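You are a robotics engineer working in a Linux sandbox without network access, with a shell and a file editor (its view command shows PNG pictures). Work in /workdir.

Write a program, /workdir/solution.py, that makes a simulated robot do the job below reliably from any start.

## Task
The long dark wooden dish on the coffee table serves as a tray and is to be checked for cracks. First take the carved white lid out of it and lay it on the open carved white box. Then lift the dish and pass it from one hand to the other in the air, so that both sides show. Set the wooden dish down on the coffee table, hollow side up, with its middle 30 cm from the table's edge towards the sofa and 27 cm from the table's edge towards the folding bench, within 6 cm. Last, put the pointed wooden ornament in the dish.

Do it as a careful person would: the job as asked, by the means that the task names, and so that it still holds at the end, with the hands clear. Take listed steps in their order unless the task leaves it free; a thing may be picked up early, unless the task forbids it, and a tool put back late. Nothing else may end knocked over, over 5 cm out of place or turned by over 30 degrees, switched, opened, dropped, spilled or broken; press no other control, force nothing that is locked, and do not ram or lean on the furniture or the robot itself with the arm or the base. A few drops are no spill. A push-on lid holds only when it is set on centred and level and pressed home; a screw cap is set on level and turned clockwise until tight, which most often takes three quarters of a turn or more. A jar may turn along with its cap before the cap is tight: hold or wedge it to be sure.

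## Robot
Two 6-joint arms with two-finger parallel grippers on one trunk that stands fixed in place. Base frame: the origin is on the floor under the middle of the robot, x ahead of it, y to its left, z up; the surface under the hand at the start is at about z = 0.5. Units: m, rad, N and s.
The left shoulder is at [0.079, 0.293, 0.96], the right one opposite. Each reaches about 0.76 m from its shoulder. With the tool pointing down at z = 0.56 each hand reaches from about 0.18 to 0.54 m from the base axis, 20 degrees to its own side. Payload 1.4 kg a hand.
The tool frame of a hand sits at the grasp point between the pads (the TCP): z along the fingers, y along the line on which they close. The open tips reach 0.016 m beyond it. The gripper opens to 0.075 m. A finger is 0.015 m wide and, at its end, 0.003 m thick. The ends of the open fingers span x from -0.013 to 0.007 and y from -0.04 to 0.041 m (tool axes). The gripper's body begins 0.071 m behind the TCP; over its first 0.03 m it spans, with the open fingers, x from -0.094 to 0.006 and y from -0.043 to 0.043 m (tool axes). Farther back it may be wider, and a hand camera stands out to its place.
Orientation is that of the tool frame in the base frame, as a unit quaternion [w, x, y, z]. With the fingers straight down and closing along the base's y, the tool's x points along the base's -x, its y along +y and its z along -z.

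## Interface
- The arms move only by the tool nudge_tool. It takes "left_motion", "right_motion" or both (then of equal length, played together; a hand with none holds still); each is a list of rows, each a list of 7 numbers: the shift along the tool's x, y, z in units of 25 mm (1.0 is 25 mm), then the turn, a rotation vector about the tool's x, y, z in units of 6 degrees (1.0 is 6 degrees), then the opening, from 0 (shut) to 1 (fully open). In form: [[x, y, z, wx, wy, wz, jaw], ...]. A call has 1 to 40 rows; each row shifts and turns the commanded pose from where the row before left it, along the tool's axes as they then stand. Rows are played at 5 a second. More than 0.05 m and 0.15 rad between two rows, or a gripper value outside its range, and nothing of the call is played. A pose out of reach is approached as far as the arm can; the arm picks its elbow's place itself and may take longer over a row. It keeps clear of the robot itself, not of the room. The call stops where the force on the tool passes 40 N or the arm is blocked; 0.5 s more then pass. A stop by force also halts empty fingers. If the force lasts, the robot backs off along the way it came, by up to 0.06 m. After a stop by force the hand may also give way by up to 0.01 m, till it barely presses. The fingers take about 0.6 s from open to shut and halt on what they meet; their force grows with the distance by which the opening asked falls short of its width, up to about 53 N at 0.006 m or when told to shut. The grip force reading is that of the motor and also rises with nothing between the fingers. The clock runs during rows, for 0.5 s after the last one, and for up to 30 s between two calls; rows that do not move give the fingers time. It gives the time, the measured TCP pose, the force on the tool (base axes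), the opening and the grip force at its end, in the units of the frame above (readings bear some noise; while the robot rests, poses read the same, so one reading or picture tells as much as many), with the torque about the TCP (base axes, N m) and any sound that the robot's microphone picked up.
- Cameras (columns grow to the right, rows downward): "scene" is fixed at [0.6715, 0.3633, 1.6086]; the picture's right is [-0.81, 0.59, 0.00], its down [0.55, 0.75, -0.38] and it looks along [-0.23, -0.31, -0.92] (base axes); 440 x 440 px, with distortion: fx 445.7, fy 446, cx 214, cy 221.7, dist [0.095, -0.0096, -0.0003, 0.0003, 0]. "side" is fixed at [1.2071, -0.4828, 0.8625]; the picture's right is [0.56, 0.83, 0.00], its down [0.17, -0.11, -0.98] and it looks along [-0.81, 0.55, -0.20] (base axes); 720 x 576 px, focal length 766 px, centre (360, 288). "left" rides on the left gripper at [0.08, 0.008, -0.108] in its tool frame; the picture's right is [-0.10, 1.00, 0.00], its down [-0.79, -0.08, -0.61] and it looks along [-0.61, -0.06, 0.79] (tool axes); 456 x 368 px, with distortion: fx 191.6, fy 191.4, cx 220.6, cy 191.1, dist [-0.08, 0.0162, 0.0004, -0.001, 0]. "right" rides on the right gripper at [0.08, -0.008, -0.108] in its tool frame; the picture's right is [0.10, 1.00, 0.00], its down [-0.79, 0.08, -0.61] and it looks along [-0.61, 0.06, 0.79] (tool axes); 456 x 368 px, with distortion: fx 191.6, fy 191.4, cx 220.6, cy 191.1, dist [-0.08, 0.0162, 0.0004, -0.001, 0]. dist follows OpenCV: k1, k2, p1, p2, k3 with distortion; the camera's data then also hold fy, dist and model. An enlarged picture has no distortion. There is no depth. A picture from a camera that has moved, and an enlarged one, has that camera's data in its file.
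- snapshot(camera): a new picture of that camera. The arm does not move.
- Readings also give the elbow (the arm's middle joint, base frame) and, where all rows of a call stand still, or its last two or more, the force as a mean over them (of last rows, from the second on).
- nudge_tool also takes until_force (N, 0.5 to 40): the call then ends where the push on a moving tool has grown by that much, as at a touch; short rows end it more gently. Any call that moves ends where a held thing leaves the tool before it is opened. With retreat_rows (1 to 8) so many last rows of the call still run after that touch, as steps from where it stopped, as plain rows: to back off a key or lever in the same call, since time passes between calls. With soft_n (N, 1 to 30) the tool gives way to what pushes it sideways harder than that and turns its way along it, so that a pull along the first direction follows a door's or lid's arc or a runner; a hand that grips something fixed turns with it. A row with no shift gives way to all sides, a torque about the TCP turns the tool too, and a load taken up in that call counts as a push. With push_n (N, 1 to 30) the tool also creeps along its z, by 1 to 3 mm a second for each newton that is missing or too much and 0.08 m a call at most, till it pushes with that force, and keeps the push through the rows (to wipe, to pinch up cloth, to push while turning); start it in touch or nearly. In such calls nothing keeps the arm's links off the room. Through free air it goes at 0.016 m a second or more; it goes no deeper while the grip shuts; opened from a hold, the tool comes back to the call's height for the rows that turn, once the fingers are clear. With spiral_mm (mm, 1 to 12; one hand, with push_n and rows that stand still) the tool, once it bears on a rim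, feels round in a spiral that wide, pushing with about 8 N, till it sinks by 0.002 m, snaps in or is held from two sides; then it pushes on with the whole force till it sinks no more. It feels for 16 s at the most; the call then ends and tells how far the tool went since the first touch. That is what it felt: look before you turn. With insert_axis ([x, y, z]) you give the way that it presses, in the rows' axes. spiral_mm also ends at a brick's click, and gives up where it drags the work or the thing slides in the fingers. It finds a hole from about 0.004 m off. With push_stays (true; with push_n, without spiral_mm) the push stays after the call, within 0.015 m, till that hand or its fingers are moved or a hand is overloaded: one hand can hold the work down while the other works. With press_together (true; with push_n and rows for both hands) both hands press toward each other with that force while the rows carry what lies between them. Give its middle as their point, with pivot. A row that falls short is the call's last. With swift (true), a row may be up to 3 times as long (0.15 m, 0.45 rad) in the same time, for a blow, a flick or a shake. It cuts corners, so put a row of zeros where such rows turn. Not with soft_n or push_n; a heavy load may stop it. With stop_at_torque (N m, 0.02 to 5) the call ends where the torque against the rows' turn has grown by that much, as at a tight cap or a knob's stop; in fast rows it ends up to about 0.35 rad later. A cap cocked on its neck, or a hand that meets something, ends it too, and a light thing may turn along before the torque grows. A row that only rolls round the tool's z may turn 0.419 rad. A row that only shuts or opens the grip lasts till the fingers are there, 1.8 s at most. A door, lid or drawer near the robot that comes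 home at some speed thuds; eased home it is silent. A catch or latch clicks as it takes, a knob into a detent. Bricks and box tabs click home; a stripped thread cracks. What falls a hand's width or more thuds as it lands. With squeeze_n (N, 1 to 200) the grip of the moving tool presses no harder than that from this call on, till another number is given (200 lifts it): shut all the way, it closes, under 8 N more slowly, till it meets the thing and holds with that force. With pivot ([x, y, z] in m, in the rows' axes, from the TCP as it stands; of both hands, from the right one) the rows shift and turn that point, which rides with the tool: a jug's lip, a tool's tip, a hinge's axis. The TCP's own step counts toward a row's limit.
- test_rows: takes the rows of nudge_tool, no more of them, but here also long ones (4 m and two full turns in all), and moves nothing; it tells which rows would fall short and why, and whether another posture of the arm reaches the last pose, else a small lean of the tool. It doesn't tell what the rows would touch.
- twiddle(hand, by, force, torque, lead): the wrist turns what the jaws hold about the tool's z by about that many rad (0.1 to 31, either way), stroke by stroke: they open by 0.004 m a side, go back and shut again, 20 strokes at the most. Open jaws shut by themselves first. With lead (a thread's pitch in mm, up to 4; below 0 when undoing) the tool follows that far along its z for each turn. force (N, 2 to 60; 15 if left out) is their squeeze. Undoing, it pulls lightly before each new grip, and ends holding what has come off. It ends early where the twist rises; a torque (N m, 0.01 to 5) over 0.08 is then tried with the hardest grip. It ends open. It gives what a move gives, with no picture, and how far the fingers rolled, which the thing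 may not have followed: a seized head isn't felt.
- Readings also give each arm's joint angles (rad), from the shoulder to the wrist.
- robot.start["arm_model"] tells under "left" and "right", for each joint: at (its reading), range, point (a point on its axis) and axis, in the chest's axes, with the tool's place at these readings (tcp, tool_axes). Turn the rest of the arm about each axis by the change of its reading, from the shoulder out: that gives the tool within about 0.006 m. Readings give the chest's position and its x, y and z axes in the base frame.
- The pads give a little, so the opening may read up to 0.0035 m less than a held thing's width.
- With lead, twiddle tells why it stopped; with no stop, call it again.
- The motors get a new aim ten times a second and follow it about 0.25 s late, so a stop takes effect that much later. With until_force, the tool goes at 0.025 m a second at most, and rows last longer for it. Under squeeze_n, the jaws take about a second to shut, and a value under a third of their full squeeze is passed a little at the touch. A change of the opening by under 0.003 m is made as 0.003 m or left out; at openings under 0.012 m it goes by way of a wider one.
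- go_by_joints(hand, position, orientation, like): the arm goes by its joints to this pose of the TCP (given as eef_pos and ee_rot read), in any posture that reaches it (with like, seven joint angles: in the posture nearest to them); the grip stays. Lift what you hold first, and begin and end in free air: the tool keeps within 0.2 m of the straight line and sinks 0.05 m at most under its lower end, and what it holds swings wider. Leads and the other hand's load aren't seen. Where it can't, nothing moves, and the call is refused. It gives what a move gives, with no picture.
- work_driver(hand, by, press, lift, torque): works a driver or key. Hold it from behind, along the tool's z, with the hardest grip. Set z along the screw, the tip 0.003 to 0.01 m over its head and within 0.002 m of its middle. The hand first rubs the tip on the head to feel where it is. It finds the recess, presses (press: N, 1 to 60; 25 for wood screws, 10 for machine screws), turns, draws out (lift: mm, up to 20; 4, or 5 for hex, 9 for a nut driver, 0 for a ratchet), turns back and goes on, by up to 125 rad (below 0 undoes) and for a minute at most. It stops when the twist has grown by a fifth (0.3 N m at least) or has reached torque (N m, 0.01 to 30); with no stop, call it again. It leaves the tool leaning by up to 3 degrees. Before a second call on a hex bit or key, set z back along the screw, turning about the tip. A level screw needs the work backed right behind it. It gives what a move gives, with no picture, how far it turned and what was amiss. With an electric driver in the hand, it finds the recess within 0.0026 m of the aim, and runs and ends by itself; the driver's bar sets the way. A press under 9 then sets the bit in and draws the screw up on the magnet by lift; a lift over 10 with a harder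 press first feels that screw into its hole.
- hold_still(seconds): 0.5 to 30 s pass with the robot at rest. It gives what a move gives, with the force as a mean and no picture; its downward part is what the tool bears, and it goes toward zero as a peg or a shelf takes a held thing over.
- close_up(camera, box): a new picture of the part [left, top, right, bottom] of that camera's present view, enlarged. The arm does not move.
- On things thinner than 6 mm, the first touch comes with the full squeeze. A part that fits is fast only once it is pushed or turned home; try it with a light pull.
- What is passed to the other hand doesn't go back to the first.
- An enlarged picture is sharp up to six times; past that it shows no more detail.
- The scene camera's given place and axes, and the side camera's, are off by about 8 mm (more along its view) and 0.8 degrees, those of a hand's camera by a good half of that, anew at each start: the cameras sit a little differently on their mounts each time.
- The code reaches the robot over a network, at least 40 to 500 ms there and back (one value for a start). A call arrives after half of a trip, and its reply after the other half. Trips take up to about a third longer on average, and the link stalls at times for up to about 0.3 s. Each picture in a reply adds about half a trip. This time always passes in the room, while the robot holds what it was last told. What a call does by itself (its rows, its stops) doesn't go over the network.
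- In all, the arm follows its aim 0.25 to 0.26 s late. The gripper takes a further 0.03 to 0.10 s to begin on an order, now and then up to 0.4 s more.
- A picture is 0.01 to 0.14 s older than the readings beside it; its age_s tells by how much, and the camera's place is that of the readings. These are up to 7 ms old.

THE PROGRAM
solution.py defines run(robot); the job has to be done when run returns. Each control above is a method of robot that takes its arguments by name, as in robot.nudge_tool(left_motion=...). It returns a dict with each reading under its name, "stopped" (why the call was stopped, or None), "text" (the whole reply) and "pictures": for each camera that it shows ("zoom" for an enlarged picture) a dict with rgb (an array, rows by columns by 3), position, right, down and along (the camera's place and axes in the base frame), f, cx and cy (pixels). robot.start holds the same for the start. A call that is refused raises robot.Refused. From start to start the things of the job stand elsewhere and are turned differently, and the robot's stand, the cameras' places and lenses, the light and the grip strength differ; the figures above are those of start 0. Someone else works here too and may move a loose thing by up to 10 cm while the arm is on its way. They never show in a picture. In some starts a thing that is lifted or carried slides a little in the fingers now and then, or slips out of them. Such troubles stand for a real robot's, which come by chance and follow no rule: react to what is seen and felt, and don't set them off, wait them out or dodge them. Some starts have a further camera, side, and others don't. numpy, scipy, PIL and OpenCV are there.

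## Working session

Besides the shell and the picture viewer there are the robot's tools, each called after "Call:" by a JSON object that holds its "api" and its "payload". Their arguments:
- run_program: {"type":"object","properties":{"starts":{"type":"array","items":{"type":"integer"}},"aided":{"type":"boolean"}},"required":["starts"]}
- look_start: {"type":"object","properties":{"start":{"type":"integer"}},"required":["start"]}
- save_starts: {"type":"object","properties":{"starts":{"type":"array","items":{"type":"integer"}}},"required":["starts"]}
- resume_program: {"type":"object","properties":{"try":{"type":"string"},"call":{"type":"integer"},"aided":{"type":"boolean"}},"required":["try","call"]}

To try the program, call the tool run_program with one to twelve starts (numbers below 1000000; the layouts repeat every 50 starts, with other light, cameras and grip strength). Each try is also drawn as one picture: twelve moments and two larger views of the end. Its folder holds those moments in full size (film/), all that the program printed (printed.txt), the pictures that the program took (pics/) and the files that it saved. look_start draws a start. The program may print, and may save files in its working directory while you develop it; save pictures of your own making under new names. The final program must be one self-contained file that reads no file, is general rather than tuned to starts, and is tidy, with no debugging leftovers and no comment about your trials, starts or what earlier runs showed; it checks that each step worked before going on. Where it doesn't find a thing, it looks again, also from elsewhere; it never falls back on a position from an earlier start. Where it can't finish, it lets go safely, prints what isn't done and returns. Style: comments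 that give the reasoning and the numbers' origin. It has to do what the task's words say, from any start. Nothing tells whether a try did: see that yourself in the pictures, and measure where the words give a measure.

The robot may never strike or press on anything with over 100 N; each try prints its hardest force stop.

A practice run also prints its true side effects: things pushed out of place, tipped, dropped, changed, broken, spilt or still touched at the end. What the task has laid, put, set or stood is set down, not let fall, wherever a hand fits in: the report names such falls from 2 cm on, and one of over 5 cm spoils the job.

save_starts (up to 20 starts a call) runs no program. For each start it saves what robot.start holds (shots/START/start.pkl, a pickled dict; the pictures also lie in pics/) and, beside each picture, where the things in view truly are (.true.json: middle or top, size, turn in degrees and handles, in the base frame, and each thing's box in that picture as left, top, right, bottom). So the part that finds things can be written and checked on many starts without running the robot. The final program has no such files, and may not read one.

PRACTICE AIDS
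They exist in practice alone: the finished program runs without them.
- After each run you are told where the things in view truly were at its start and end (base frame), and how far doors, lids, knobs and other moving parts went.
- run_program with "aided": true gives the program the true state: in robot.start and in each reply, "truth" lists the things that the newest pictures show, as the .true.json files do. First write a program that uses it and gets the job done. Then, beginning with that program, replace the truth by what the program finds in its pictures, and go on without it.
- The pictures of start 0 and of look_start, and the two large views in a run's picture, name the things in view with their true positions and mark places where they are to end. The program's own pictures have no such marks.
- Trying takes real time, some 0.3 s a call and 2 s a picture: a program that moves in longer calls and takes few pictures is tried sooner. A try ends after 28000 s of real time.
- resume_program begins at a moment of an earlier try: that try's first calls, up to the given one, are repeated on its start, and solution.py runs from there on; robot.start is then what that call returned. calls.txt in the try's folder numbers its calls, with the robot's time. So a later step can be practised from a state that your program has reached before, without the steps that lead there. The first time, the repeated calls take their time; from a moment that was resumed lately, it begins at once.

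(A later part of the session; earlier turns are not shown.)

```bash
cd /workdir && sed -n 860,1330p solution.py
```

```text
    def look(self, point=None, half=0.0):
        """A view from the hand without its own fingers, enlarged to `half` m round a point."""
        camera = self.pose @ self.mount
        box = None if point is None else frame_on(View(self.lens.rgb, camera, self.lens.K), point, half)
        view = self.link.picture(self.name, box).placed(camera)
        view.hide(gripper_shape(self.gap), self.pose, int(view.K[0, 0] / 70))
        return view

    def find_camera(self):
        """The camera sits some mm off its stated place. Its view of the open fingers over
        the plain floor tells where it is from them, which is all that a grasp needs."""
        view = View(self.lens.rgb, self.mount, self.lens.K)
        view = self.link.picture(self.name, frame_on(view, np.zeros(3), 0.065)).placed(self.mount)
        view.hide(Shape([block(0.052, 0.1, -0.1, -0.05, -0.044)], 1.0), np.eye(4))
        fingers = Shape(finger_lofts(self.gap), 0.002, greyness, 0.2)
        poses = distinct(sweep(view, fingers, [np.eye(4)], 32, 0.002, level=False), 3, (0.002, 8))
        found = best_fit(view, fingers, poses, (0.004,) * 3 + (0.45,) * 3,
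                         pivot=view.eye, prior=np.eye(4), spans=(8, 6, 4, 3))
        if found.share > 0.4:
            self.mount = inv(found.T) @ self.mount


# --------------------------------------------------------------------------------------
# What is on the table, as the fixed camera sees it.
# --------------------------------------------------------------------------------------

def onto_dish(own):
    """The points of the dish's hollow side that lie nearest under or over these."""
    x = np.clip(own[:, 0], -DISH_HALF, DISH_HALF)
    y = np.clip(own[:, 1], -dish_half_width(x), dish_half_width(x))
    return np.column_stack([x, y, dish_surface(x, y)])


def outside_dish(own):
    return np.minimum(np.linalg.norm(own - onto_dish(own) + Z * DISH_WALL / 2, axis=1) - DISH_WALL / 2,
                      outside_block(own, 0.056, 0.037, 0, 0.02))


def outside_candle(own):
    radius = np.interp(own[:, 2], (0.085, 0.105), (CANDLE_RADIUS, 0.041))  # the jar has a neck
    return np.maximum(np.hypot(own[:, 0], own[:, 1]) - radius, own[:, 2] - CANDLE_HIGH)


# How far points, given in a thing's frame, are from it. The box counts together with its
# lid and with the coasters' stand, which is 106 mm wide and reaches 18 mm up its walls.
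OUTSIDE = {
    "candle": outside_candle,
    "box": lambda own: np.minimum(outside_block(own, 0.053, 0.053, -BOX_FOOT, 0.018),
                                  outside_block(own, BOX_HALF, BOX_HALF, 0, BOX_HIGH + LID_HIGH)),
    "dish": outside_dish,
    "ornament": lambda own: outside_block(own, 0.036, ORNAMENT_HALF, 0, 0.142),
}


# In the order of the search: each find rules out a place for those after it.
SHAPES = {"dish": DISH, "lid": LID, "box": BOX, "candle": CANDLE, "ornament": ORNAMENT}
# The ornament on a level floor, its middle over the origin: upright, or lying along y on
# either face or on either narrow side. The sides slant by 6 degrees.
UPRIGHT = np.eye(4)
ORNAMENT_RESTS = [UPRIGHT,
                  pose((0, 0.065, ORNAMENT_HALF), turn(X, 90)),
                  pose((0, -0.065, ORNAMENT_HALF), turn(X, -90)),
                  pose((0, -0.065, 0.029), turn(Z, 90) @ turn(Y, 84)),
                  pose((0, 0.065, 0.036), turn(Z, 90) @ turn(Y, -96))]


def levelled(T, z):
    return on_table(T[0, 3], T[1, 3], z, heading(T))


def at_level(T, eye, z):
    """A pose set level at a height, where the line of sight from `eye` meets it."""
    ray = T[:3, 3] - eye
    return levelled(shifted(T, ray * (z - T[2, 3]) / ray[2]), z)


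def level_distance(A, B):
    return np.linalg.norm(A[:2, 3] - B[:2, 3])


def over_dish(own, margin=0.0):
    """Which points, given in the dish's frame, lie within its outline."""
    x, y = np.abs(own[:, :2]).T
    return (x < DISH_HALF + margin) & (y < dish_half_width(x) + margin)


class FixedCamera:
    """The camera over the table. The table's top is level and its height is known, which
    corrects the camera's stated place in all but a shift along the table."""

    def __init__(self, link):
        self.link, self.whole, self.correction = link, None, np.eye(4)

    def find_table(self):
        self.whole = self.link.picture("scene")
        found = find_table(self.whole)
        if found.share < 0.3:
            raise Setback("the table is not found")
        table = levelled(found.T, TABLE_Z)
        self.correction = table @ inv(found.T)
        self.whole = self.whole.placed(self.correction @ self.whole.camera)
        return table

    def look(self, point=None, half=0.0):
        view = self.link.picture("scene", None if point is None else frame_on(self.whole, point, half))
        return view.placed(self.correction @ view.camera)


class Room:
    """The poses of the things. They count in the fixed camera's frame, which is up to
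    25 mm off the robot's; each arm learns its own offset from what its camera sees."""

    def __init__(self):
        self.table, self.things = None, {}
        self.refuted = []  # poses in which a hand's camera did not find a thing

    def clearance(self, points, radii=0.0, skip=()):
        gaps = [OUTSIDE[name](apply(inv(T), points)) for name, T in self.things.items()
                if name in OUTSIDE and name not in skip]
        if "table" not in skip:
            gaps.append(points[:, 2] - TABLE_Z)
        return np.min(np.min(gaps, axis=0) - radii)

    def search(self, look, names):
        """Find these things anew in the views that `look` gives, and return the missing
        ones. Those keep their last pose, as something to stay clear of."""
        whole, missing = look(), []
        for name in names:
            T = getattr(self, f"_find_{name}")(look, whole)
            if T is None:
                missing.append(name)
            else:
                self.things[name] = T
        return missing

    def _sightings(self, look, whole, name, height, step, full, pixel, enough):
        """Where a level thing shows, with the enlarged view that it shows in. Its last place
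        is tried first, then the likely ones in the whole view. A thing in plain sight has 0.75
        to 0.9 of its outline on edges; `enough` is less, for gleams and for what covers it."""
        shape, level = SHAPES[name], on_table(0, 0, TABLE_Z + height)

        def guesses():
            if name in self.things:
                yield levelled(self.things[name], min(self.things[name][2, 3], TABLE_Z + 0.055))
            yield from candidates(whole, self.table, shape, level, step, full, pixel)

        for T in guesses():
            view = look(apply(T, shape.middle), shape.radius + 0.04)
            found = settle_on(view, shape, spun(T, step, full), 0.015, pixel / 2, STANDING)
            if found.share > enough:
                yield found.T, view

    def _find_candle(self, look, whole):
        white = [self.things[name] for name in ("lid", "box") if name in self.things]
        poses = [T for T in candidates(whole, self.table, CANDLE, on_table(0, 0, TABLE_Z), 90, 90, 0.004, 6)
                 if all(level_distance(T, other) > CANDLE_RADIUS + 0.01 for other in white)]
        found = best_fit(whole, CANDLE, poses, STANDING, spans=(3, 2, 2))
        return levelled(found.T, TABLE_Z) if found.share > 0.3 else None

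    def _find_dish(self, look, whole):
        for T, view in self._sightings(look, whole, "dish", 0.0, 5, 180, 0.005, 0.45):
            return at_level(T, view.eye, TABLE_Z)

    def _find_lid(self, look, whole):
        """It may lie aslant, so a rough match is put on its support and then fitted afresh."""
        for seen, view in self._sightings(look, whole, "lid", LID_IN_DISH, 10, 90, 0.0025, 0.22):
            T = at_level(seen, view.eye, TABLE_Z + BOX_FOOT + BOX_HIGH + LID_PLUG)
            if "box" not in self.things or level_distance(T, self.things["box"]) > BOX_HALF:
                T = at_level(seen, view.eye, TABLE_Z + LID_IN_DISH)
                T = raised(self._rested(LID, T, view.eye), LID_PLUG)
            spins = [turn(Z, angle) for angle in range(-40, 50, 10)]
            poses = [T @ pose(R=spin) for spin in spins]
            found = settle_on(view, LID, poses, 0.01, 0.001, (0.01, 0.01, 0.001, 3, 3, 10))
            if found.share < 0.6:
                poses = [T @ pose(R=tilt @ spin) for tilt in tilts(20) for spin in spins]
                found = settle_on(view, LID, poses, 0.01, 0.001, (0.01, 0.01, 0.001, 8, 8, 10), keep=8)
                T = found.T
            if found.share > 0.55:
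                return pose(found.T[:3, 3], T[:3, :3] @ turn(Z, heading(inv(T) @ found.T)))

    def _find_box(self, look, whole):
        box, lid = self.things.get("box"), self.things.get("lid")
        if box is not None and lid is not None and level_distance(lid, box) < 2 * BOX_HALF:
            return box  # the lid hides it
        for T, view in self._sightings(look, whole, "box", BOX_FOOT, 10, 90, 0.0025, 0.55):
            if lid is None or level_distance(T, lid) > 2 * BOX_HALF:
                return at_level(T, view.eye, TABLE_Z + BOX_FOOT)

    def _find_ornament(self, look, whole):
        """The first yellow spot where its outline fits and has its colour within. In glaring
        light only 0.3 of it looks yellow; a match on the table's grain or edge has under 0.15."""
        usual = np.median(seen_on(whole, TABLE, self.table, yellowness))
        for spot in yellow_spots(whole, self.table, usual):
            if "candle" in self.things and level_distance(pose(spot), self.things["candle"]) < 0.07:
                continue  # its wax is yellow too
            view, matches = look(spot, 0.13), []
            for rest in ORNAMENT_RESTS:
                found = self._fit_ornament(view, spot, rest)
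                inside = seen_on(view, ORNAMENT, found.T, yellowness)
                yellow = np.sum(inside > usual + 0.025) / (inside.size + 1)
                if found.share > 0.42 and yellow > 0.2 and within_table(self.table, found.T[:3, 3]):
                    # From one side, standing and lying can look alike. It stands, unless lying
                    # fits clearly better or a hand has already looked in vain.
                    in_vain = sum(np.all(np.less(apart(found.T, T), (0.015, 20))) for T in self.refuted)
                    liking = 0.3 * yellow + 0.07 * (rest is UPRIGHT) - 0.07 * in_vain
                    matches.append((found.share + liking, found.T))
            if matches:
                return max(matches, key=lambda match: match[0])[1]

    def _fit_ornament(self, view, spot, rest):
        """A rough match is put on its support and fitted afresh. On the dish's slopes it leans."""
        on_dish = "dish" in self.things and over_dish(apply(inv(self.things["dish"]), [spot]), 0.02)[0]
        poses = [on_table(*spot[:2], TABLE_Z + (0.028 if on_dish else 0.01), yaw) @ pose(R=tilt) @ rest
                 for yaw in range(0, 360, 10) for tilt in tilts(9)[:7 if on_dish else 1]]
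        seen = settle_on(view, ORNAMENT, poses, 0.07, 0.0015, STANDING, keep=20).T
        foot = seen @ inv(rest)
        T = self._rested(ORNAMENT, levelled(foot, foot[2, 3]) @ rest, view.eye)
        loose = 0.5 if lean(T @ inv(rest)) < 0.5 else 5
        middle = apply(T, ORNAMENT.middle)
        poses = [about(middle, tilt) @ way for way in (T, T @ MIRRORED) for tilt in tilts(loose)]
        if loose > 1:
            poses.append(shifted(seen, (view.eye - middle) * (T - seen)[2, 3] / (view.eye - middle)[2]))
        return best_fit(view, ORNAMENT, poses, (0.01, 0.01, 0.002, loose, loose, 10), pivot=middle)

    def _rested(self, shape, T, eye):
        """A level pose, moved along the line of sight and tilted onto the dish or table."""
        heights = apply(T, shape.corners)[:, 2]
        feet = shape.corners[heights < heights.min() + 0.003]
        ray = apply(T, shape.middle) - eye
        for _ in range(3):
            points, floor = apply(T, feet), np.full(len(feet), TABLE_Z)
            if "dish" in self.things:
                own = apply(inv(self.things["dish"]), points)
                if over_dish(own.mean(axis=0, keepdims=True))[0]:
                    floor += onto_dish(own)[:, 2]
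            centre = points.mean(axis=0)
            basis = np.column_stack([(points - centre)[:, :2], np.ones(len(feet))])
            plane = np.linalg.lstsq(basis, floor - points[:, 2], rcond=None)[0]
            rise = plane[2] + np.max(floor - points[:, 2] - basis @ plane)
            slope = np.clip((plane[1], -plane[0], 0), -0.4, 0.4)
            T = shifted(about(centre, from_rotvec(slope)) @ T, ray * rise / ray[2])
        return T


# --------------------------------------------------------------------------------------
# Moving about, looking, taking and setting down with the hands.
# --------------------------------------------------------------------------------------

FINGERTIP = np.array([0.0024, 0, 0.016])  # the middle of the fingers' ends, in the tool's frame
PAD = np.array([-0.005, 0, -0.002])  # the middle of the pads' last 35 mm
EMPTY = 0.002  # fingers that shut closer than this hold nothing
# The share of its outline that must meet edges in a hand's picture. Much of the dish's
# lies against shadow; a match on clutter gets about half of this.
ENOUGH = {"lid": 0.6, "box": 0.5, "dish": 0.3, "ornament": 0.5}


class Load:
    """A thing in the fingers: its pose in the tool's frame, the gap that frees it, and
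    where it can be set down if the step has to be given up."""

    def __init__(self, name, held, gap=JAW, home=None):
        self.name, self.shape, self.held, self.gap, self.home = name, SHAPES[name], held, gap, home

    def tool_for(self, T):
        return T @ inv(self.held)


def best_of(plans, complaint):
    """Of plans that begin with their score, the rest of the best one."""
    score, *plan = max(plans, key=lambda plan: plan[0], default=(-1,))
    if score < 0:
        raise Setback(complaint)
    return plan


class Hands:
    """Both arms, and moves that keep them clear of the things on the table."""

    def __init__(self, robot):
        self.link = Link(robot)
        self.room, self.camera = Room(), FixedCamera(self.link)
        self.arms = self.right, self.left = Arm(self.link, "right"), Arm(self.link, "left")
        self.offset = np.zeros(3)  # the part of the arms' offsets that is the fixed camera's

    def comfort(self, arm, poses, gap=JAW, skip=(), load=None):
        """How well the worst of some poses suits: 1 is ample, that is 0.4 rad from the
        limits and 20 mm from things, and below 0 won't do."""
        least = min(1.0, *((arm.ease(T) - 0.03) / 0.37 for T in poses))
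        for T in poses:
            if least > 0:
                least = min(least, self.clearance(arm, T, gap, skip, load) / 0.02)
        return least

    def clearance(self, arm, T, gap, skip=(), load=None):
        least = self.room.clearance(*arm.body(T, gap), skip)
        if load:  # the arm keeps itself clear of the robot's body, but not what it holds
            points = apply(T @ load.held, load.shape.corners)
            least = min(least, self.room.clearance(points, 0.0, skip),
                        *(outside_block(points, *part).min() for part in BODY))
        return least

    @staticmethod
    def separation(one, another):
        """The gap between two bodies, each given as points and their radii."""
        distances, nearest = cKDTree(one[0]).query(another[0])
        return np.min(distances - one[1][nearest] - another[1])

    def travel(self, arm, goal):
        """Go up, across and down, no higher than it takes to pass 40 mm from everything.
        A load is carried slowly and, if the joints allow, without tilting on the way."""
        def clearance(poses):
            return min(self.clearance(arm, T, arm.gap, load=arm.load) for T in poses)

        other, routes = self.right if arm is self.left else self.left, []
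        beside = other.body(other.pose, other.gap)
        heights = sorted(product((0, 0.04, 0.08, 0.13, 0.19, 0.26), repeat=2), key=sum)
        # A way cannot be asked to be better than its ends. Under a load the joints' aims run
        # 0.1 rad ahead of them, and so meet the limits sooner.
        least = np.clip(clearance([arm.pose, goal]) - 0.002, 0, 0.01)
        ample = min(0.22 if arm.load else 0.07, arm.ease(arm.pose), arm.ease(goal)) - 0.02
        for straight, (up, down) in product((True, False) if arm.load else (False,), heights):
            a, b = raised(arm.pose, up), raised(goal, down)
            way = arm.way(a, b, np.linspace(0, 1, 17), straight)
            lifts = [raised(T, height) for T, top in ((arm.pose, up), (goal, down))
                     for height in np.arange(0, top, 0.03)]
            ease = min(arm.ease(T) for T in way + lifts)
            if ease > min(0.025, arm.ease(arm.pose) - 0.005):
                room = min(clearance(way), *(self.separation(beside, arm.body(T, arm.gap)) for T in way[::2]))
                room = room if ease > ample else min(room, 0.01 + abs(ease) / 10)
                routes.append((room - least, straight, up, down, a, b))
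                if room > 0.04:
                    break
        straight, up, down, a, b = best_of(routes, f"the {arm.name} arm has no free way")
        if up:
            arm.move(a)
        arm.move(b, STEADY if arm.load else BRISK, straight)
        if down:
            arm.move(goal)

    def parking(self, arm):
        """Beside the table, where the arm hides nothing from the fixed camera."""
        side = 1 if arm is self.left else -1
        goal = pose((0.2, 0.55 * side, 0.88), turn(Z, 60 * side) @ turn(Y, 20) @ DOWN)
        return shifted(goal @ pose(R=arm.skew), arm.offset)

    def parked(self, arm):
        return apart(arm.pose, self.parking(arm))[0] < 0.03

    def park(self, arm):
        if not self.parked(arm):
            self.travel(arm, self.parking(arm))

    def survey(self):
        """Find all things with the fixed camera. What it misses, a hand's camera looks for
        from above the table's one half and then the other."""
        for arm in self.arms:
            self.park(arm)
            arm.forget(self.offset)
        if self.room.table is None:
            for arm in self.arms:
                arm.find_camera()
            self.room.table = self.camera.find_table()
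        missing = self.room.search(self.camera.look, list(SHAPES))
        for arm, side in ((self.left, 1), (self.right, -1)):
            if missing:
                over = apply(self.room.table, (-0.12, 0.2 * side, 0.35))
                self.travel(arm, pose(over, turn(Y, -8) @ DOWN))  # the table shows beside the fingers
                found, = self.sight(arm, TABLE, [self.room.table], 0.05, 3)
                if found.share > 0.3:
                    arm.is_at(self.room.table @ inv(found.T) @ arm.pose)
                missing = self.room.search(arm.look, missing)
                self.park(arm)
                arm.forget(self.offset)
        if missing:
            raise Setback("not found: " + ", ".join(missing))

    def sight(self, arm, shape, guesses, reach, slack):
        """Fit a shape in a hand's picture, within `reach` m and `slack` degrees of each guess."""
        middle, fits = apply(guesses[0], shape.middle), []
        view = arm.look(middle, shape.radius + reach)
        if arm.load:
            view.hide(arm.load.shape, arm.pose @ arm.load.held, 4)
        towards = unit(middle - view.eye)
        turns = [np.eye(3)] + [turn(axis, angle) for axis in (Z, towards) for angle in (-slack, slack)]
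        for guess in guesses:
            poses = [shifted(about(middle, R) @ guess, towards * depth)
                     for R in turns for depth in np.linspace(-0.6, 0.6, 5) * reach]
            fits.append(settle_on(view, shape, poses, reach, max(0.0009, shape.radius / 100),
                                  (reach / 3,) * 3 + (slack / 2,) * 3, keep=20, level=False,
                                  prior=guess, pivot=arm.pose[:3, 3]))
        return fits

    def register(self, arm, name, reach, slack, or_turned=None, aslant=False):
        """Correct the arm's belief so that a thing which it sees is where it is known to be.
        If that takes more than `reach` m, it is the thing that has been moved. If it may lie
        `aslant`, any turn that is seen counts as its own. Returns whether the thing fits
        clearly better when turned as `or_turned` tells."""
        guesses = [self.room.things[name]]
        guesses += [] if or_turned is None else [guesses[0] @ or_turned]
        fits = self.sight(arm, SHAPES[name], guesses, reach, slack)
        turned = int(fits[-1].share > fits[0].share + 0.06)
        found, known = fits[turned], guesses[turned]
        known = pose(known[:3, 3], found.T[:3, :3]) if aslant else known
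        truly = known @ inv(found.T) @ arm.pose
        if found.share < ENOUGH[name] or level_distance(truly, arm.pose) > reach:
            self.room.refuted += guesses
            raise Setback(f"the {name} is not seen where it was")
        self.room.things[name] = known
        arm.is_at(truly)
        return turned

    def take(self, arm, name, grip, gaps):
        """Shut the fingers, and see by their gap that they hold the thing."""
        before = arm.opening * JAW
        arm.grip(0)
        if not gaps[0] < arm.gap < gaps[1]:
            arm.grip(before)
            raise Setback(f"the {arm.name} hand missed the {name}")
        arm.load = Load(name, inv(grip), before, self.room.things.pop(name))

    def check_load(self, arm):
        """See how the load lies now. It may have slid, or swivelled between the pads."""
        shape, held = arm.load.shape, arm.load.held
        if arm.gap < EMPTY:
            raise Setback(f"the {arm.load.name} has slipped out")
        guess, pad = arm.pose @ held, apply(arm.pose, PAD)
        if shape is DISH:  # the hand's own camera sees it edge on
            view = self.camera.look(apply(guess, shape.middle), shape.radius + 0.05)
            poses = [about(pad, turn(Z, angle)) @ guess for angle in range(-24, 25, 3)]
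            found = settle_on(view, shape, poses, 0.035, 0.0025, (0.02, 0.02, 0.004, 1.5, 1.5, 15),
                              keep=6, prior=guess, pivot=pad)
        else:
            view = arm.look(apply(guess, shape.middle), shape.radius + 0.01)
            play = 0.012 if shape is ORNAMENT else 0.004  # its point can slide 34 mm down the pads
            poses = [raised(arm.pose @ about(PAD, turn(Y, angle)) @ held, -slide)
                     for slide, angle in product(np.arange(0, 3 * play, 0.012), range(-16, 17, 4))]
            found = settle_on(view, shape, poses, 0.012, 0.0009, (0.004, 0.004, play, 3, 3, 3),
                              keep=16, level=False, prior=guess, pivot=pad)
        if found.share > 0.3:
            arm.load.held = inv(arm.pose) @ found.T

    def carry_to(self, arm, T):
        """Bring the load to a pose; the second go makes up for what it slid and sagged."""
        self.travel(arm, arm.load.tool_for(T))
        self.check_load(arm)
        if arm.ease(arm.load.tool_for(T)) > 0.03:
            arm.move(arm.load.tool_for(T))

    def lower(self, arm, most, short):
        """Sink in 5 mm steps till the hand has fallen `short` m behind its aim: the load
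        then rests. The arm is so soft that 10 mm mean only some 4 N; its force reading,
        with 5 N of friction in it, could not tell that."""
        start, behind = arm.pose, 0.0
        while behind < short:
            before = arm.pose[2, 3]
            if start[2, 3] - before > most or arm.gap < EMPTY:
                raise Setback(f"the {arm.name} hand meets no support")
            arm.move(raised(start, before - start[2, 3] - 0.005), GENTLE, boldness=0.8)
            behind = max(0.0, behind + 0.004 - (before - arm.pose[2, 3]))
        arm.relieve(behind * Z)

    def release(self, arm, gap=None):
        """Open by a little first, so that the thing settles while the pads still guide it."""
        load, arm.load = arm.load, None
        self.room.things[load.name] = arm.pose @ load.held
        arm.grip(arm.gap + 0.005)
        arm.grip(gap or load.gap)

    def back_off(self, arm):
        """Draw the fingers out along their length, as far as the joints allow up to 70 mm."""
        least = min(0.03, arm.ease(arm.pose))
```

```bash
cd /workdir && sed -n 1330,1812p solution.py
```

```text
        least = min(0.03, arm.ease(arm.pose))
        for by in (0.07, 0.05, 0.03):
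            if arm.ease(backed(arm.pose, by)) > least:
                return arm.move(backed(arm.pose, by), GENTLE)

    def free_hands(self):
        """After a setback: empty hands withdraw, and a load goes back to a safe place."""
        for arm in self.arms:
            if arm.load:
                arm.grip(0)
                arm.load = arm.load if arm.gap > EMPTY else None
        for arm in sorted(self.arms, key=lambda arm: arm.load is not None):
            if arm.load:
                self.room.things.pop(arm.load.name, None)  # offered to the other hand, it counts among them
                self.carry_to(arm, raised(arm.load.home, 0.045))
                self.lower(arm, 0.09, 0.008)
                self.release(arm)
            if not self.parked(arm):
                self.back_off(arm)
                self.park(arm)

    def let_go(self):
        """The last resort: what is still held is lowered straight down till it rests."""
        for arm in self.arms:
            with suppress(Setback):
                if arm.load:
                    self.lower(arm, 0.4, 0.008)
                    self.release(arm)
                    self.back_off(arm)


# --------------------------------------------------------------------------------------
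# The job.
# --------------------------------------------------------------------------------------

def lid_grip(quarter, tilt, under):
    """The tool in the lid's frame: across two edges, leaning about the line of closing,
    its tips so far under the plate."""
    R = turn(Z, 90 * quarter) @ turn(Y, -tilt) @ DOWN
    return pose(-under * Z - R @ FINGERTIP, R)


def dish_grip(x, y, bearing, flip):
    """The tool in the dish's frame: one finger on the wall at (x, y) and one under it, both
    pointing along a bearing. `flip` tells which finger is on top."""
    slopes = [(dish_surface(x + a, y + b) - dish_surface(x - a, y - b)) / 2e-4 for a, b in 1e-4 * np.eye(2)]
    along = turn(Z, bearing) @ X
    R = axes_from(along + Z * (along[:2] @ slopes), flip * np.array([-slopes[0], -slopes[1], 1]))
    return pose((x, y, dish_surface(x, y) - DISH_WALL / 2) - R @ PAD, R)


HALF_TURN = pose(R=turn(Z, 180))  # the dish is the same both ways round
DISH_GAPS = (EMPTY, 0.016)  # its wall is 5 mm thick, and curved between flat pads
DISH_OPEN, DISH_LOOSE = 0.05, 0.022  # the fingers' gap at its ends or in the air, and near the table


def end_grips():
    """Grips on the dish's raised ends, which leave room for a hand, with their merits."""
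    for end, bearing, flip in product((np.eye(4), HALF_TURN), (0, -15, 15, -30, 30), (1, -1)):
        yield 1 - abs(bearing) / 60, end @ dish_grip(-0.192, 0, bearing, flip)


def side_grips():
    """Grips on a side, clear of the feet. The nearer the middle, the less torque they bear."""
    for x, oblique, flip in product((-0.075, -0.025, 0, 0.025, 0.075), (-30, -15, 0, 15, 30), (1, -1)):
        grip = dish_grip(x, dish_half_width(x) - 0.014, oblique - 90, flip)
        yield 1 - 4 * abs(x) - abs(oblique) / 300, grip


def ornament_grips(upright):
    """Merit, tool pose in the ornament's frame, and the gaps that it may shut to. The flat
    faces are pinched above the ball; at the end of the arm's reach, askew by their edges.
    The narrow sides are taken where they run parallel, with the tool so far over that the
    point stays 8 mm off the hand's body. If it lies, the tool leans up to 48 degrees to either end.
    It is 30 mm thick and about 62 mm wide."""
    if upright:
        faces = [*product([0], range(0, 71, 7), [0.108]), *product((-20, 20, -40, 40), (56, 63, 70), [0.108])]
        sides = [*product(range(56, 76, 3), [0.084])]
    else:
        faces = [*product([0], range(42, 139, 6), (0.045, 0.108))]
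        sides = [*product(range(42, 139, 6), (0.035, 0.06, 0.084))]
    for half_turn in (0, 180):
        for askew, tilt, high in faces:
            R = turn(Z, half_turn + askew) @ turn(Y, -tilt) @ DOWN
            merit, widest = (0.2, 0.06) if askew else (1.0, 0.035)
            yield merit, pose((0.007, 0, high) - R @ PAD, R), (0.025, widest)
        for tilt, high in sides:
            R = turn(Z, half_turn + 90) @ turn(Y, -tilt) @ DOWN
            yield 0.6 - abs(high - 0.07), pose((0.005, 0, high) - R @ (PAD + 0.011 * Z), R), (0.055, 0.069)


def look_out(grasp):
    """Where the hand first looks at the ornament. Till then its height is known only to
    15 mm, and the camera of a tilted hand hangs low over the dish."""
    return raised(backed(grasp, 0.11), 0.025)


class Job(Hands):

    def __init__(self, robot):
        super().__init__(robot)
        self.lid_handled = self.passed = self.shown = False
        self.lid_came_from = None
        self.failures, self.chance = 0, np.random.default_rng(0)

    def choose(self, plans, complaint):
        """The best plan; after two setbacks running, any good one, to try it another way."""
        least = 0.4 if self.failures >= 2 else 1.0
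        return best_of([(score * self.chance.uniform(least, 1), *plan) for score, *plan in plans], complaint)

    # ---- the lid

    def lid_on_box(self):
        """Centred within 8 mm and square within 12 degrees, it covers the opening. The box
        under it is hidden and may have shifted; that shows when the lid, lifted and laid
        again on the box as the hand sees it, comes back to the same place."""
        lid, box, before = self.room.things["lid"], self.room.things["box"], self.lid_came_from
        off = level_distance(lid, box)
        centred = off < 0.008 and abs((heading(inv(box) @ lid) + 45) % 90 - 45) < 12
        came_back = off < BOX_HALF and before is not None and level_distance(lid, before) < 0.005
        if centred or came_back:  # from now on, all that counts is that it stays there
            self.room.things["box"] = levelled(lid, TABLE_Z + BOX_FOOT)
        return centred or came_back

    def plan_lid(self, arms, quarters):
        lid, seat = self.room.things["lid"], self.room.things["box"] @ pose(BOX_HIGH * Z)
        # Level in the dish it has 5 mm of room under its edges; anywhere else only its plug's 2 mm.
        in_dish = over_dish(apply(inv(self.room.things["dish"]), [lid[:3, 3]]))[0]
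        under = 0.003 if in_dish and not self.lid_handled else 0.0
        plans = []
        for arm, quarter, tilt in product(arms, quarters, range(0, 61, 3)):
            grip = lid_grip(quarter, tilt, under)
            pick = self.comfort(arm, [lid @ grip, raised(lid @ grip, 0.08)], skip=("dish", "table", "box"))
            # The fingers have 3.5 mm to spare on each side. The arm lands within 1 mm across
            # its own plane, but only within 4 mm along it.
            outward = unit((lid[:3, 3] - arm.linkage.base) * (1, 1, 0))
            pick *= 1 - 0.8 * ((lid @ grip)[:3, 1] @ outward) ** 4
            if pick > 0 and self.clearance(arm, raised(lid @ grip, 0.012), JAW) > 0:
                for spin in range(4):
                    place = seat @ pose(R=turn(Z, 90 * spin))
                    put = self.comfort(arm, [place @ grip, raised(place @ grip, 0.08)], skip=("box",))
                    plans.append((pick * put * (1 - abs(tilt - 24) / 100), arm, quarter, grip, place))
        return self.choose(plans, "no hand reaches both lid and box")

    def take_lid(self):
        """Returns the arm that holds the lid, and the lid's seat on the box."""
        def over(height):
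            return self.room.things["lid"] @ raised(grip, height)

        arm, quarter, grip, _ = self.plan_lid(self.arms, range(4))
        arm.grip(JAW)
        self.travel(arm, raised(over(0), 0.08))
        self.register(arm, "lid", 0.045, 10 if self.lid_handled else 6, aslant=self.lid_handled)
        _, _, grip, seat = self.plan_lid([arm], [quarter])  # the arm now knows how far it has to stretch
        # A finger that has landed on the 7 mm plate stands 8 mm over its underside; a lower
        # one is on the dish's wall, and may still do.
        for low_enough in (0.0045, 0.0058, 0.0065):
            arm.move(over(0.025))
            self.register(arm, "lid", 0.015, 6 if self.lid_handled else 3, aslant=self.lid_handled)
            arm.settle(over(0.014))
            self.lid_handled = True
            arm.move(over(0), GENTLE, boldness=0.9)
            if apply(inv(self.room.things["lid"]) @ arm.pose, FINGERTIP)[2] < low_enough:
                self.take(arm, "lid", grip, (0.063, 0.0705))  # 68 mm wide, less the pads' give
                return arm, seat
            arm.relieve((arm.pose - over(0))[:3, 3])
        raise Setback("a finger keeps landing on the lid")

    def lay_lid(self):
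        self.lid_came_from = None
        arm, seat = self.take_lid()
        home = arm.load.home
        arm.move(raised(arm.pose, 0.04), GENTLE)
        self.check_load(arm)
        self.travel(arm, arm.load.tool_for(raised(seat, 0.075)))  # from here the whole rim shows
        self.register(arm, "box", 0.025, 3)
        self.offset = arm.offset * (1, 1, 0)
        arm.move(arm.load.tool_for(raised(seat, 0.025)))
        self.check_load(arm)
        # Pressed on the rim, the soft arm would slide 5 mm outward and drag the box along; so
        # the plug stays 3 mm over it, and the lower fingertip 2 mm.
        tips = apply(inv(arm.load.held), [FINGERTIP + side * LID_HALF * Y for side in (1, -1)])
        height = max(LID_PLUG + 0.003, 0.002 - tips[:, 2].min())
        arm.move(arm.load.tool_for(raised(seat, height + 0.007)), GENTLE)
        arm.settle(arm.load.tool_for(raised(seat, height)))
        self.release(arm)
        self.lid_came_from = home
        arm.move(raised(arm.pose, 0.04), GENTLE)

    # ---- the dish

    def dish_goal(self):
        """30 cm from the table's edge on the sofa's side (ahead), 27 cm from the bench's (left)."""
        return apply(self.room.table, (TABLE_HALF[0] - 0.30, TABLE_HALF[1] - 0.27, 0))

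    def dish_in_place(self):
        """Of the 6 cm allowed, 1 cm is kept for the error of measuring."""
        return level_distance(self.room.things["dish"], pose(self.dish_goal())) < 0.05

    def dish_landings(self, arm, grips):
        """Merit, grip and pose for the ways to set the dish down, best first. Its side is
        only 36 mm high, so it may come down on the far edge of its feet, which keeps the
        hand off the table."""
        @lru_cache(maxsize=None)
        def prospect(yaw, shift):
            things["dish"] = on_table(*(self.dish_goal() + shift * Y), yaw)
            best = self.ornament_prospect()
            del things["dish"]
            return best

        things, landings = self.room.things, []
        dish = things.pop("dish")
        for yaw, shift in product(range(0, 360, 10), (0, 0.015)):
            goal = on_table(*(self.dish_goal() + shift * Y), yaw)
            fits = min(1.0, self.room.clearance(apply(goal, DISH.corners), skip=("table",)) / 0.035)
            ways = []
            for (merit, grip), roll in product(grips, (3, 8)) if fits > 0.3 else ():
                side = np.sign(np.round(grip[1, 3], 1 if abs(grip[0, 3]) > 0.15 else 3))
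                place = goal @ about(-0.037 * side * Y, turn(X, roll * side))
                tool = place @ grip
                poses = [tool, backed(tool, 0.05), raised(tool, 0.1)]
                score = self.comfort(arm, poses, DISH_LOOSE, ("table",))
                if score > 0:
                    low = self.room.clearance(*arm.body(tool, DISH_LOOSE))
                    score = min(score, fits, 0.5 + low / 0.012)
                    ways.append((score * (merit - roll / 50 - 8 * shift), grip, place))
            if ways:  # the ornament must still be within reach, even if the dish lands 5 degrees off
                later = min(prospect((yaw + off) % 180, shift) for off in (-5, 5))
                landings += [(way[0] * np.clip(later / 0.6, 0.02, 1), *way[1:]) for way in ways]
        things["dish"] = dish
        return sorted((way for way in landings if way[0] > 0), key=lambda way: -way[0])

    def dish_picks(self, arm, grips, gap):
        """The grips by which an arm can lift the dish from where it stands."""
        for merit, grip in grips:
            tool = self.room.things["dish"] @ grip
            score = self.comfort(arm, [tool, backed(tool, 0.06), raised(tool, 0.12)], gap, ("dish", "table"))
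            if score > 0 and self.clearance(arm, tool, gap, ("dish",)) > 0:
                yield score * merit, grip

    def plan_pass(self, giver, taker):
        """The giver's grip, the dish's pose for the passing, the taker's grip, and the landing.
        The hands meet in front of the trunk, 0.19 m or more over the table: above the candle."""
        dish = self.room.things["dish"]
        first, = self.choose(self.dish_picks(giver, end_grips(), DISH_OPEN), "the dish is out of reach")
        load, meetings = Load("dish", inv(first)), []
        for x, y, z, yaw in product((0.46, 0.52, 0.58), (-0.12, -0.06, 0, 0.06, 0.12), (0.69, 0.73),
                                    range(10, 100, 10)):
            meeting = on_table(x, y, z, yaw) @ (HALF_TURN if first[0, 3] > 0 else np.eye(4))
            tool = meeting @ first
            score = self.comfort(giver, [tool, backed(tool, 0.07)], DISH_OPEN, ("dish",), load)
            if score > 0.3:
                meetings.append((score * (1 - apart(meeting, dish)[0] / 2), meeting))
        plans = []
        for merit, grip, place in self.dish_landings(taker, list(side_grips()))[:40]:
            if plans and merit < max(plan[0] for plan in plans):
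                break
            for (score, meeting), flipped in product(meetings, (np.eye(4), HALF_TURN)):
                tool = meeting @ flipped @ grip
                score = min(score, self.comfort(taker, [tool, backed(tool, 0.09)], DISH_OPEN, ("dish",)))
                if score > 0.2:
                    gap = self.separation(giver.body(meeting @ first, DISH_OPEN), taker.body(tool, DISH_OPEN))
                    score = merit * min(score, gap / 0.05, 1)
                    plans.append((score, meeting, flipped @ grip, place @ flipped))
        return first, *self.choose(plans, "no way to pass the dish and set it down")

    def take_dish(self, arm, grip, gap):
        """Look from above first, against the table; then along the wall, for its height."""
        grasp = self.room.things["dish"] @ grip
        arm.grip(gap)
        rise = max(up for up in (0, 0.04, 0.08) if up == 0 or arm.ease(raised(backed(grasp, 0.08), up)) > 0.1)
        self.travel(arm, raised(backed(grasp, 0.08), rise))
        self.register(arm, "dish", 0.045, 5)
        arm.move(backed(grasp, 0.055))
        self.register(arm, "dish", 0.025, 3)
        arm.move(backed(grasp, 0.045), GENTLE)
        arm.move(grasp, GENTLE)
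        self.take(arm, "dish", grip, DISH_GAPS)
        # The pads give, so the dish droops by about 5 degrees once they bear its weight.
        pad, dish = apply(arm.pose, PAD), arm.pose @ arm.load.held
        arm.load.held = inv(arm.pose) @ about(pad, turn(np.cross(Z, dish[:3, 3] - pad), 5)) @ dish

    def lift_dish(self, arm):
        arm.move(arm.load.tool_for(raised(arm.load.home, 0.07)), 2 * GENTLE)
        self.check_load(arm)

    def land_dish(self, arm, place):
        self.carry_to(arm, raised(place, 0.045))
        self.lower(arm, 0.09, 0.008)
        self.release(arm, DISH_LOOSE)
        self.back_off(arm)

    def show_underside(self, arm, place):
        """Turn the dish about its length till it hangs from the hand with its underside
        leaning upward. Hanging, it cannot swivel out of the grip."""
        grip, plans = inv(arm.load.held), []
        sense = np.sign(grip[1, 3])
        for x, y, z, yaw, angle in product((-0.1, -0.05, 0), (-0.15, -0.05, 0.05), (0.2, 0.24, 0.28),
                                           range(-40, 41, 20), (110, 95, 75)):
            level = on_table(*(place[:3, 3] + (x, y, z)), heading(place) + yaw)
            tools = [level @ about(grip[:3, 3], turn(X, sense * a)) @ grip for a in np.linspace(0, angle, 5)]
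            room = min(self.clearance(arm, T, arm.gap, load=arm.load) for T in tools)
            score = min(0.7, self.comfort(arm, tools, arm.gap), room / 0.07)
            plans.append((score * (angle / 110) ** 3 * (1 - z - abs(yaw) / 500), tools[0], tools[-1]))
        level, turned = best_of(plans, "no room to turn the dish")
        self.travel(arm, level)
        arm.move(turned, BRISK)
        self.shown = True
        arm.move(level, BRISK)
        self.check_load(arm)

    def pass_dish(self):
        """Its place is on the robot's left and it must not go back to the first hand, so the
        right hand lifts it, by an end, and the left takes it over by a side."""
        giver, taker = self.right, self.left
        first, meeting, second, place = self.plan_pass(giver, taker)
        self.take_dish(giver, first, DISH_OPEN)
        self.lift_dish(giver)
        self.carry_to(giver, meeting)
        self.room.things["dish"] = giver.pose @ giver.load.held
        self.take_dish(taker, second, DISH_OPEN)
        taker.load.home, taker.load.gap = place, DISH_LOOSE
        self.release(giver)
        self.passed = True
        self.back_off(giver)
        self.park(giver)
        del self.room.things["dish"]
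        self.check_load(taker)
        self.show_underside(taker, place)
        self.land_dish(taker, place)

    def move_dish(self):
        """Put the dish right. It stays with the left hand, to which it was passed."""
        arm = self.left
        sides = [(merit / 2, half @ grip) for merit, grip in side_grips() for half in (np.eye(4), HALF_TURN)]
        grips = [*self.dish_picks(arm, end_grips(), DISH_OPEN), *self.dish_picks(arm, sides, DISH_LOOSE)]
        landings = self.dish_landings(arm, [(0.3 + merit, grip) for merit, grip in grips])
        grip, place = self.choose(landings, "the left hand cannot reach the dish")
        self.take_dish(arm, grip, DISH_OPEN if abs(grip[0, 3]) > 0.15 else DISH_LOOSE)
        self.lift_dish(arm)
        self.land_dish(arm, place)

    # ---- the ornament

    def ornament_in_dish(self):
        own = apply(inv(self.room.things["dish"]) @ self.room.things["ornament"], ORNAMENT.corners)
        return over_dish(own[own[:, 2] < own[:, 2].min() + 0.06], 0.005).all()

    def ornament_rest(self):
        return max(ORNAMENT_RESTS, key=lambda rest: rest[2, :3] @ self.room.things["ornament"][2, :3])

    def ornament_plans(self):
        """It goes to the middle of the dish with its width across. So it stands firmly on both
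        slopes, and if it ever fell it would stay in the dish. One that has toppled is stood up
        again if the grip allows, and else laid lengthwise."""
        now, middle = self.ornament_rest(), raised(self.room.things["dish"], dish_surface(0.015, 0.035))
        rests = [(1.0, UPRIGHT)] if now is UPRIGHT else [(1.0, UPRIGHT), (0.5, now)]
        for arm, (merit, grip, gaps) in product(self.arms, ornament_grips(now is UPRIGHT)):
            tool = self.room.things["ornament"] @ grip
            way = [tool, backed(tool, 0.03), backed(tool, 0.06), look_out(tool), raised(tool, 0.08)]
            pick = self.comfort(arm, way, skip=("ornament",))
            for (liking, rest), yaw, askew in product(rests, (90, -90), (0, -12, 12)) if pick > 0 else ():
                place = middle @ pose(R=turn(Z, yaw + askew)) @ rest
                tool = place @ grip
                way = [tool, backed(tool, 0.07), backed(raised(tool, 0.03), 0.08)]
                put = self.comfort(arm, way, skip=("ornament",))
                yield merit * liking * min(pick, put) * (1 - abs(askew) / 60), arm, grip, gaps, place

    def ornament_prospect(self):
        return max((plan[0] for plan in self.ornament_plans()), default=0)

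    def ornament_drags(self):
        """Merit, spot on top and way for drawing the lying ornament by one end to where it can
        be taken. The other end, 90 mm away, trails behind like a cart."""
        def room():
            return self.room.clearance(apply(things["ornament"], ORNAMENT.points), skip=("ornament", "table"))

        things, ends, drags = self.room.things, [(0.005, 0, 0.02), (0.005, 0, 0.11)], []
        start, least = things["ornament"], min(room(), 0.008)
        for order, aside in product((ends, ends[::-1]), range(-100, 101, 25)):
            drawn, trailing = apply(start, order) * (1, 1, 0)
            spot = drawn + Z * apply(start, ORNAMENT.corners)[:, 2].max()
            things["ornament"], step, prospects = start, 0.02 * turn(Z, aside) @ unit(drawn - trailing), [0]
            for count in range(1, 9):
                drawn, trailing = apply(things["ornament"], order)
                swing = from_rotvec(Z * np.cross(drawn - trailing, step) / 0.09 ** 2)
                things["ornament"] = shifted(about(drawn, swing) @ things["ornament"], step)
                if room() < least:
                    break
                prospects.append(self.ornament_prospect())
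                drags.append((min(prospects[-2:]), spot, count * step))  # it may fall a step short
        things["ornament"] = start
        return [drag for drag in drags if drag[0] > 0]

    def drag_ornament(self):
        """The pads grip better than the polished table, so the fingertips can draw it along."""
        gap, plans = 2 * EMPTY, []
        for (merit, spot, way), arm, tilt, roll in product(self.ornament_drags(), self.arms,
                                                           (0, 20, 40, 55), (0, -90, 90)):
            outward = unit((spot - arm.linkage.base) * (1, 1, 0))
            R = turn(np.cross(outward, Z), tilt) @ axes_from(-Z, np.cross(Z, outward)) @ turn(Z, roll)
            tool = pose(spot - R @ FINGERTIP, R)
            score = self.comfort(arm, [tool, backed(tool, 0.1), shifted(tool, way)], gap, ("ornament",))
            plans.append((merit * score * (1 - tilt / 100), arm, tool, way))
        arm, tool, way = self.choose(plans, "the ornament lies out of reach")
        arm.grip(JAW)
        self.travel(arm, backed(tool, 0.1))
        self.register(arm, "ornament", 0.045, 6)
        arm.grip(gap)
        arm.move(raised(tool, 0.02), 2 * GENTLE)
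        self.lower(arm, 0.06, 0.006)
        arm.relieve(-0.025 * Z)  # presses with about 8 N
        arm.move(shifted(tool, way + Z * (arm.pose - tool)[2, 3]), GENTLE)
        arm.relieve(0.025 * Z)
        arm.move(raised(arm.pose, 0.04), GENTLE)

    def put_ornament(self):
        if self.ornament_rest() is not UPRIGHT and self.ornament_prospect() < 0.03:
            return self.drag_ornament()
        arm, grip, gaps, place = self.choose(self.ornament_plans(), "no hand reaches both ornament and dish")
        grasp = self.room.things["ornament"] @ grip
        arm.grip(JAW)
        self.travel(arm, look_out(grasp))
        if self.register(arm, "ornament", 0.045, 6, MIRRORED):  # from above, both ways look alike
            grip, place = MIRRORED @ grip, place @ HALF_TURN
        arm.move(backed(grasp, 0.06))
        self.register(arm, "ornament", 0.02, 3)
        arm.settle(backed(grasp, 0.05))
        arm.move(grasp, GENTLE)
        self.take(arm, "ornament", grip, gaps)
        arm.move(raised(grasp, 0.04), 2 * GENTLE)
        self.check_load(arm)
        self.travel(arm, backed(arm.load.tool_for(raised(place, 0.03)), 0.08))  # from here the dish shows
        self.register(arm, "dish", 0.025, 3)
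        self.check_load(arm)
        # The camera may hang over the dish's rising end. Then the ornament lands leaning away
        # from it and rights itself; it would take 14 degrees to topple it.
        for angle in (0, 2, 4, 6):
            tool = about(place[:3, 3], turn(arm.pose[:3, 1], angle)) @ arm.load.tool_for(place)
            if self.clearance(arm, tool, JAW) > 0.01:
                break
        arm.move(raised(tool, 0.03))
        arm.settle(raised(tool, 0.02))
        self.lower(arm, 0.045, 0.005)
        self.release(arm)
        self.back_off(arm)

    # ---- the whole

    def open_steps(self):
        """What the last look at the table shows to be left, in order."""
        steps = [(self.lid_on_box(), self.lay_lid, "the lid is not on the box"),
                 (self.passed, self.pass_dish, "the dish has not been passed from hand to hand"),
                 (self.dish_in_place(), self.move_dish, "the dish is not at its place"),
                 (self.ornament_in_dish(), self.put_ornament, "the ornament is not in the dish")]
        return [(step, lack) for done, step, lack in steps if not done]

    def work(self):
        """Look, do the first open step, look again. That checks each step, and it makes good
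        whatever slipped or was moved. Three steps do the job if nothing goes amiss; 16 rounds
        leave each of them four more goes. Returns what is not done."""
        lacking = ["nothing could be done"]
        for rounds_left in reversed(range(16)):
            try:
                if self.failures:
                    self.free_hands()
                self.survey()
                steps = self.open_steps()
                lacking = [lack for _, lack in steps]
                if not steps or not rounds_left:
                    break
                steps[0][0]()
                self.failures = 0
            except (Setback, ValueError, cv2.error) as setback:  # the latter: a fit that ran wild
                print("Setback:", setback)
                self.failures += 1
        self.let_go()
        return lacking + ["the dish has not been turned to show its underside"] * (not self.shown)


def run(robot):
    lacking = Job(robot).work()
    print("Not done: " + "; ".join(lacking) if lacking else "Done.")
```

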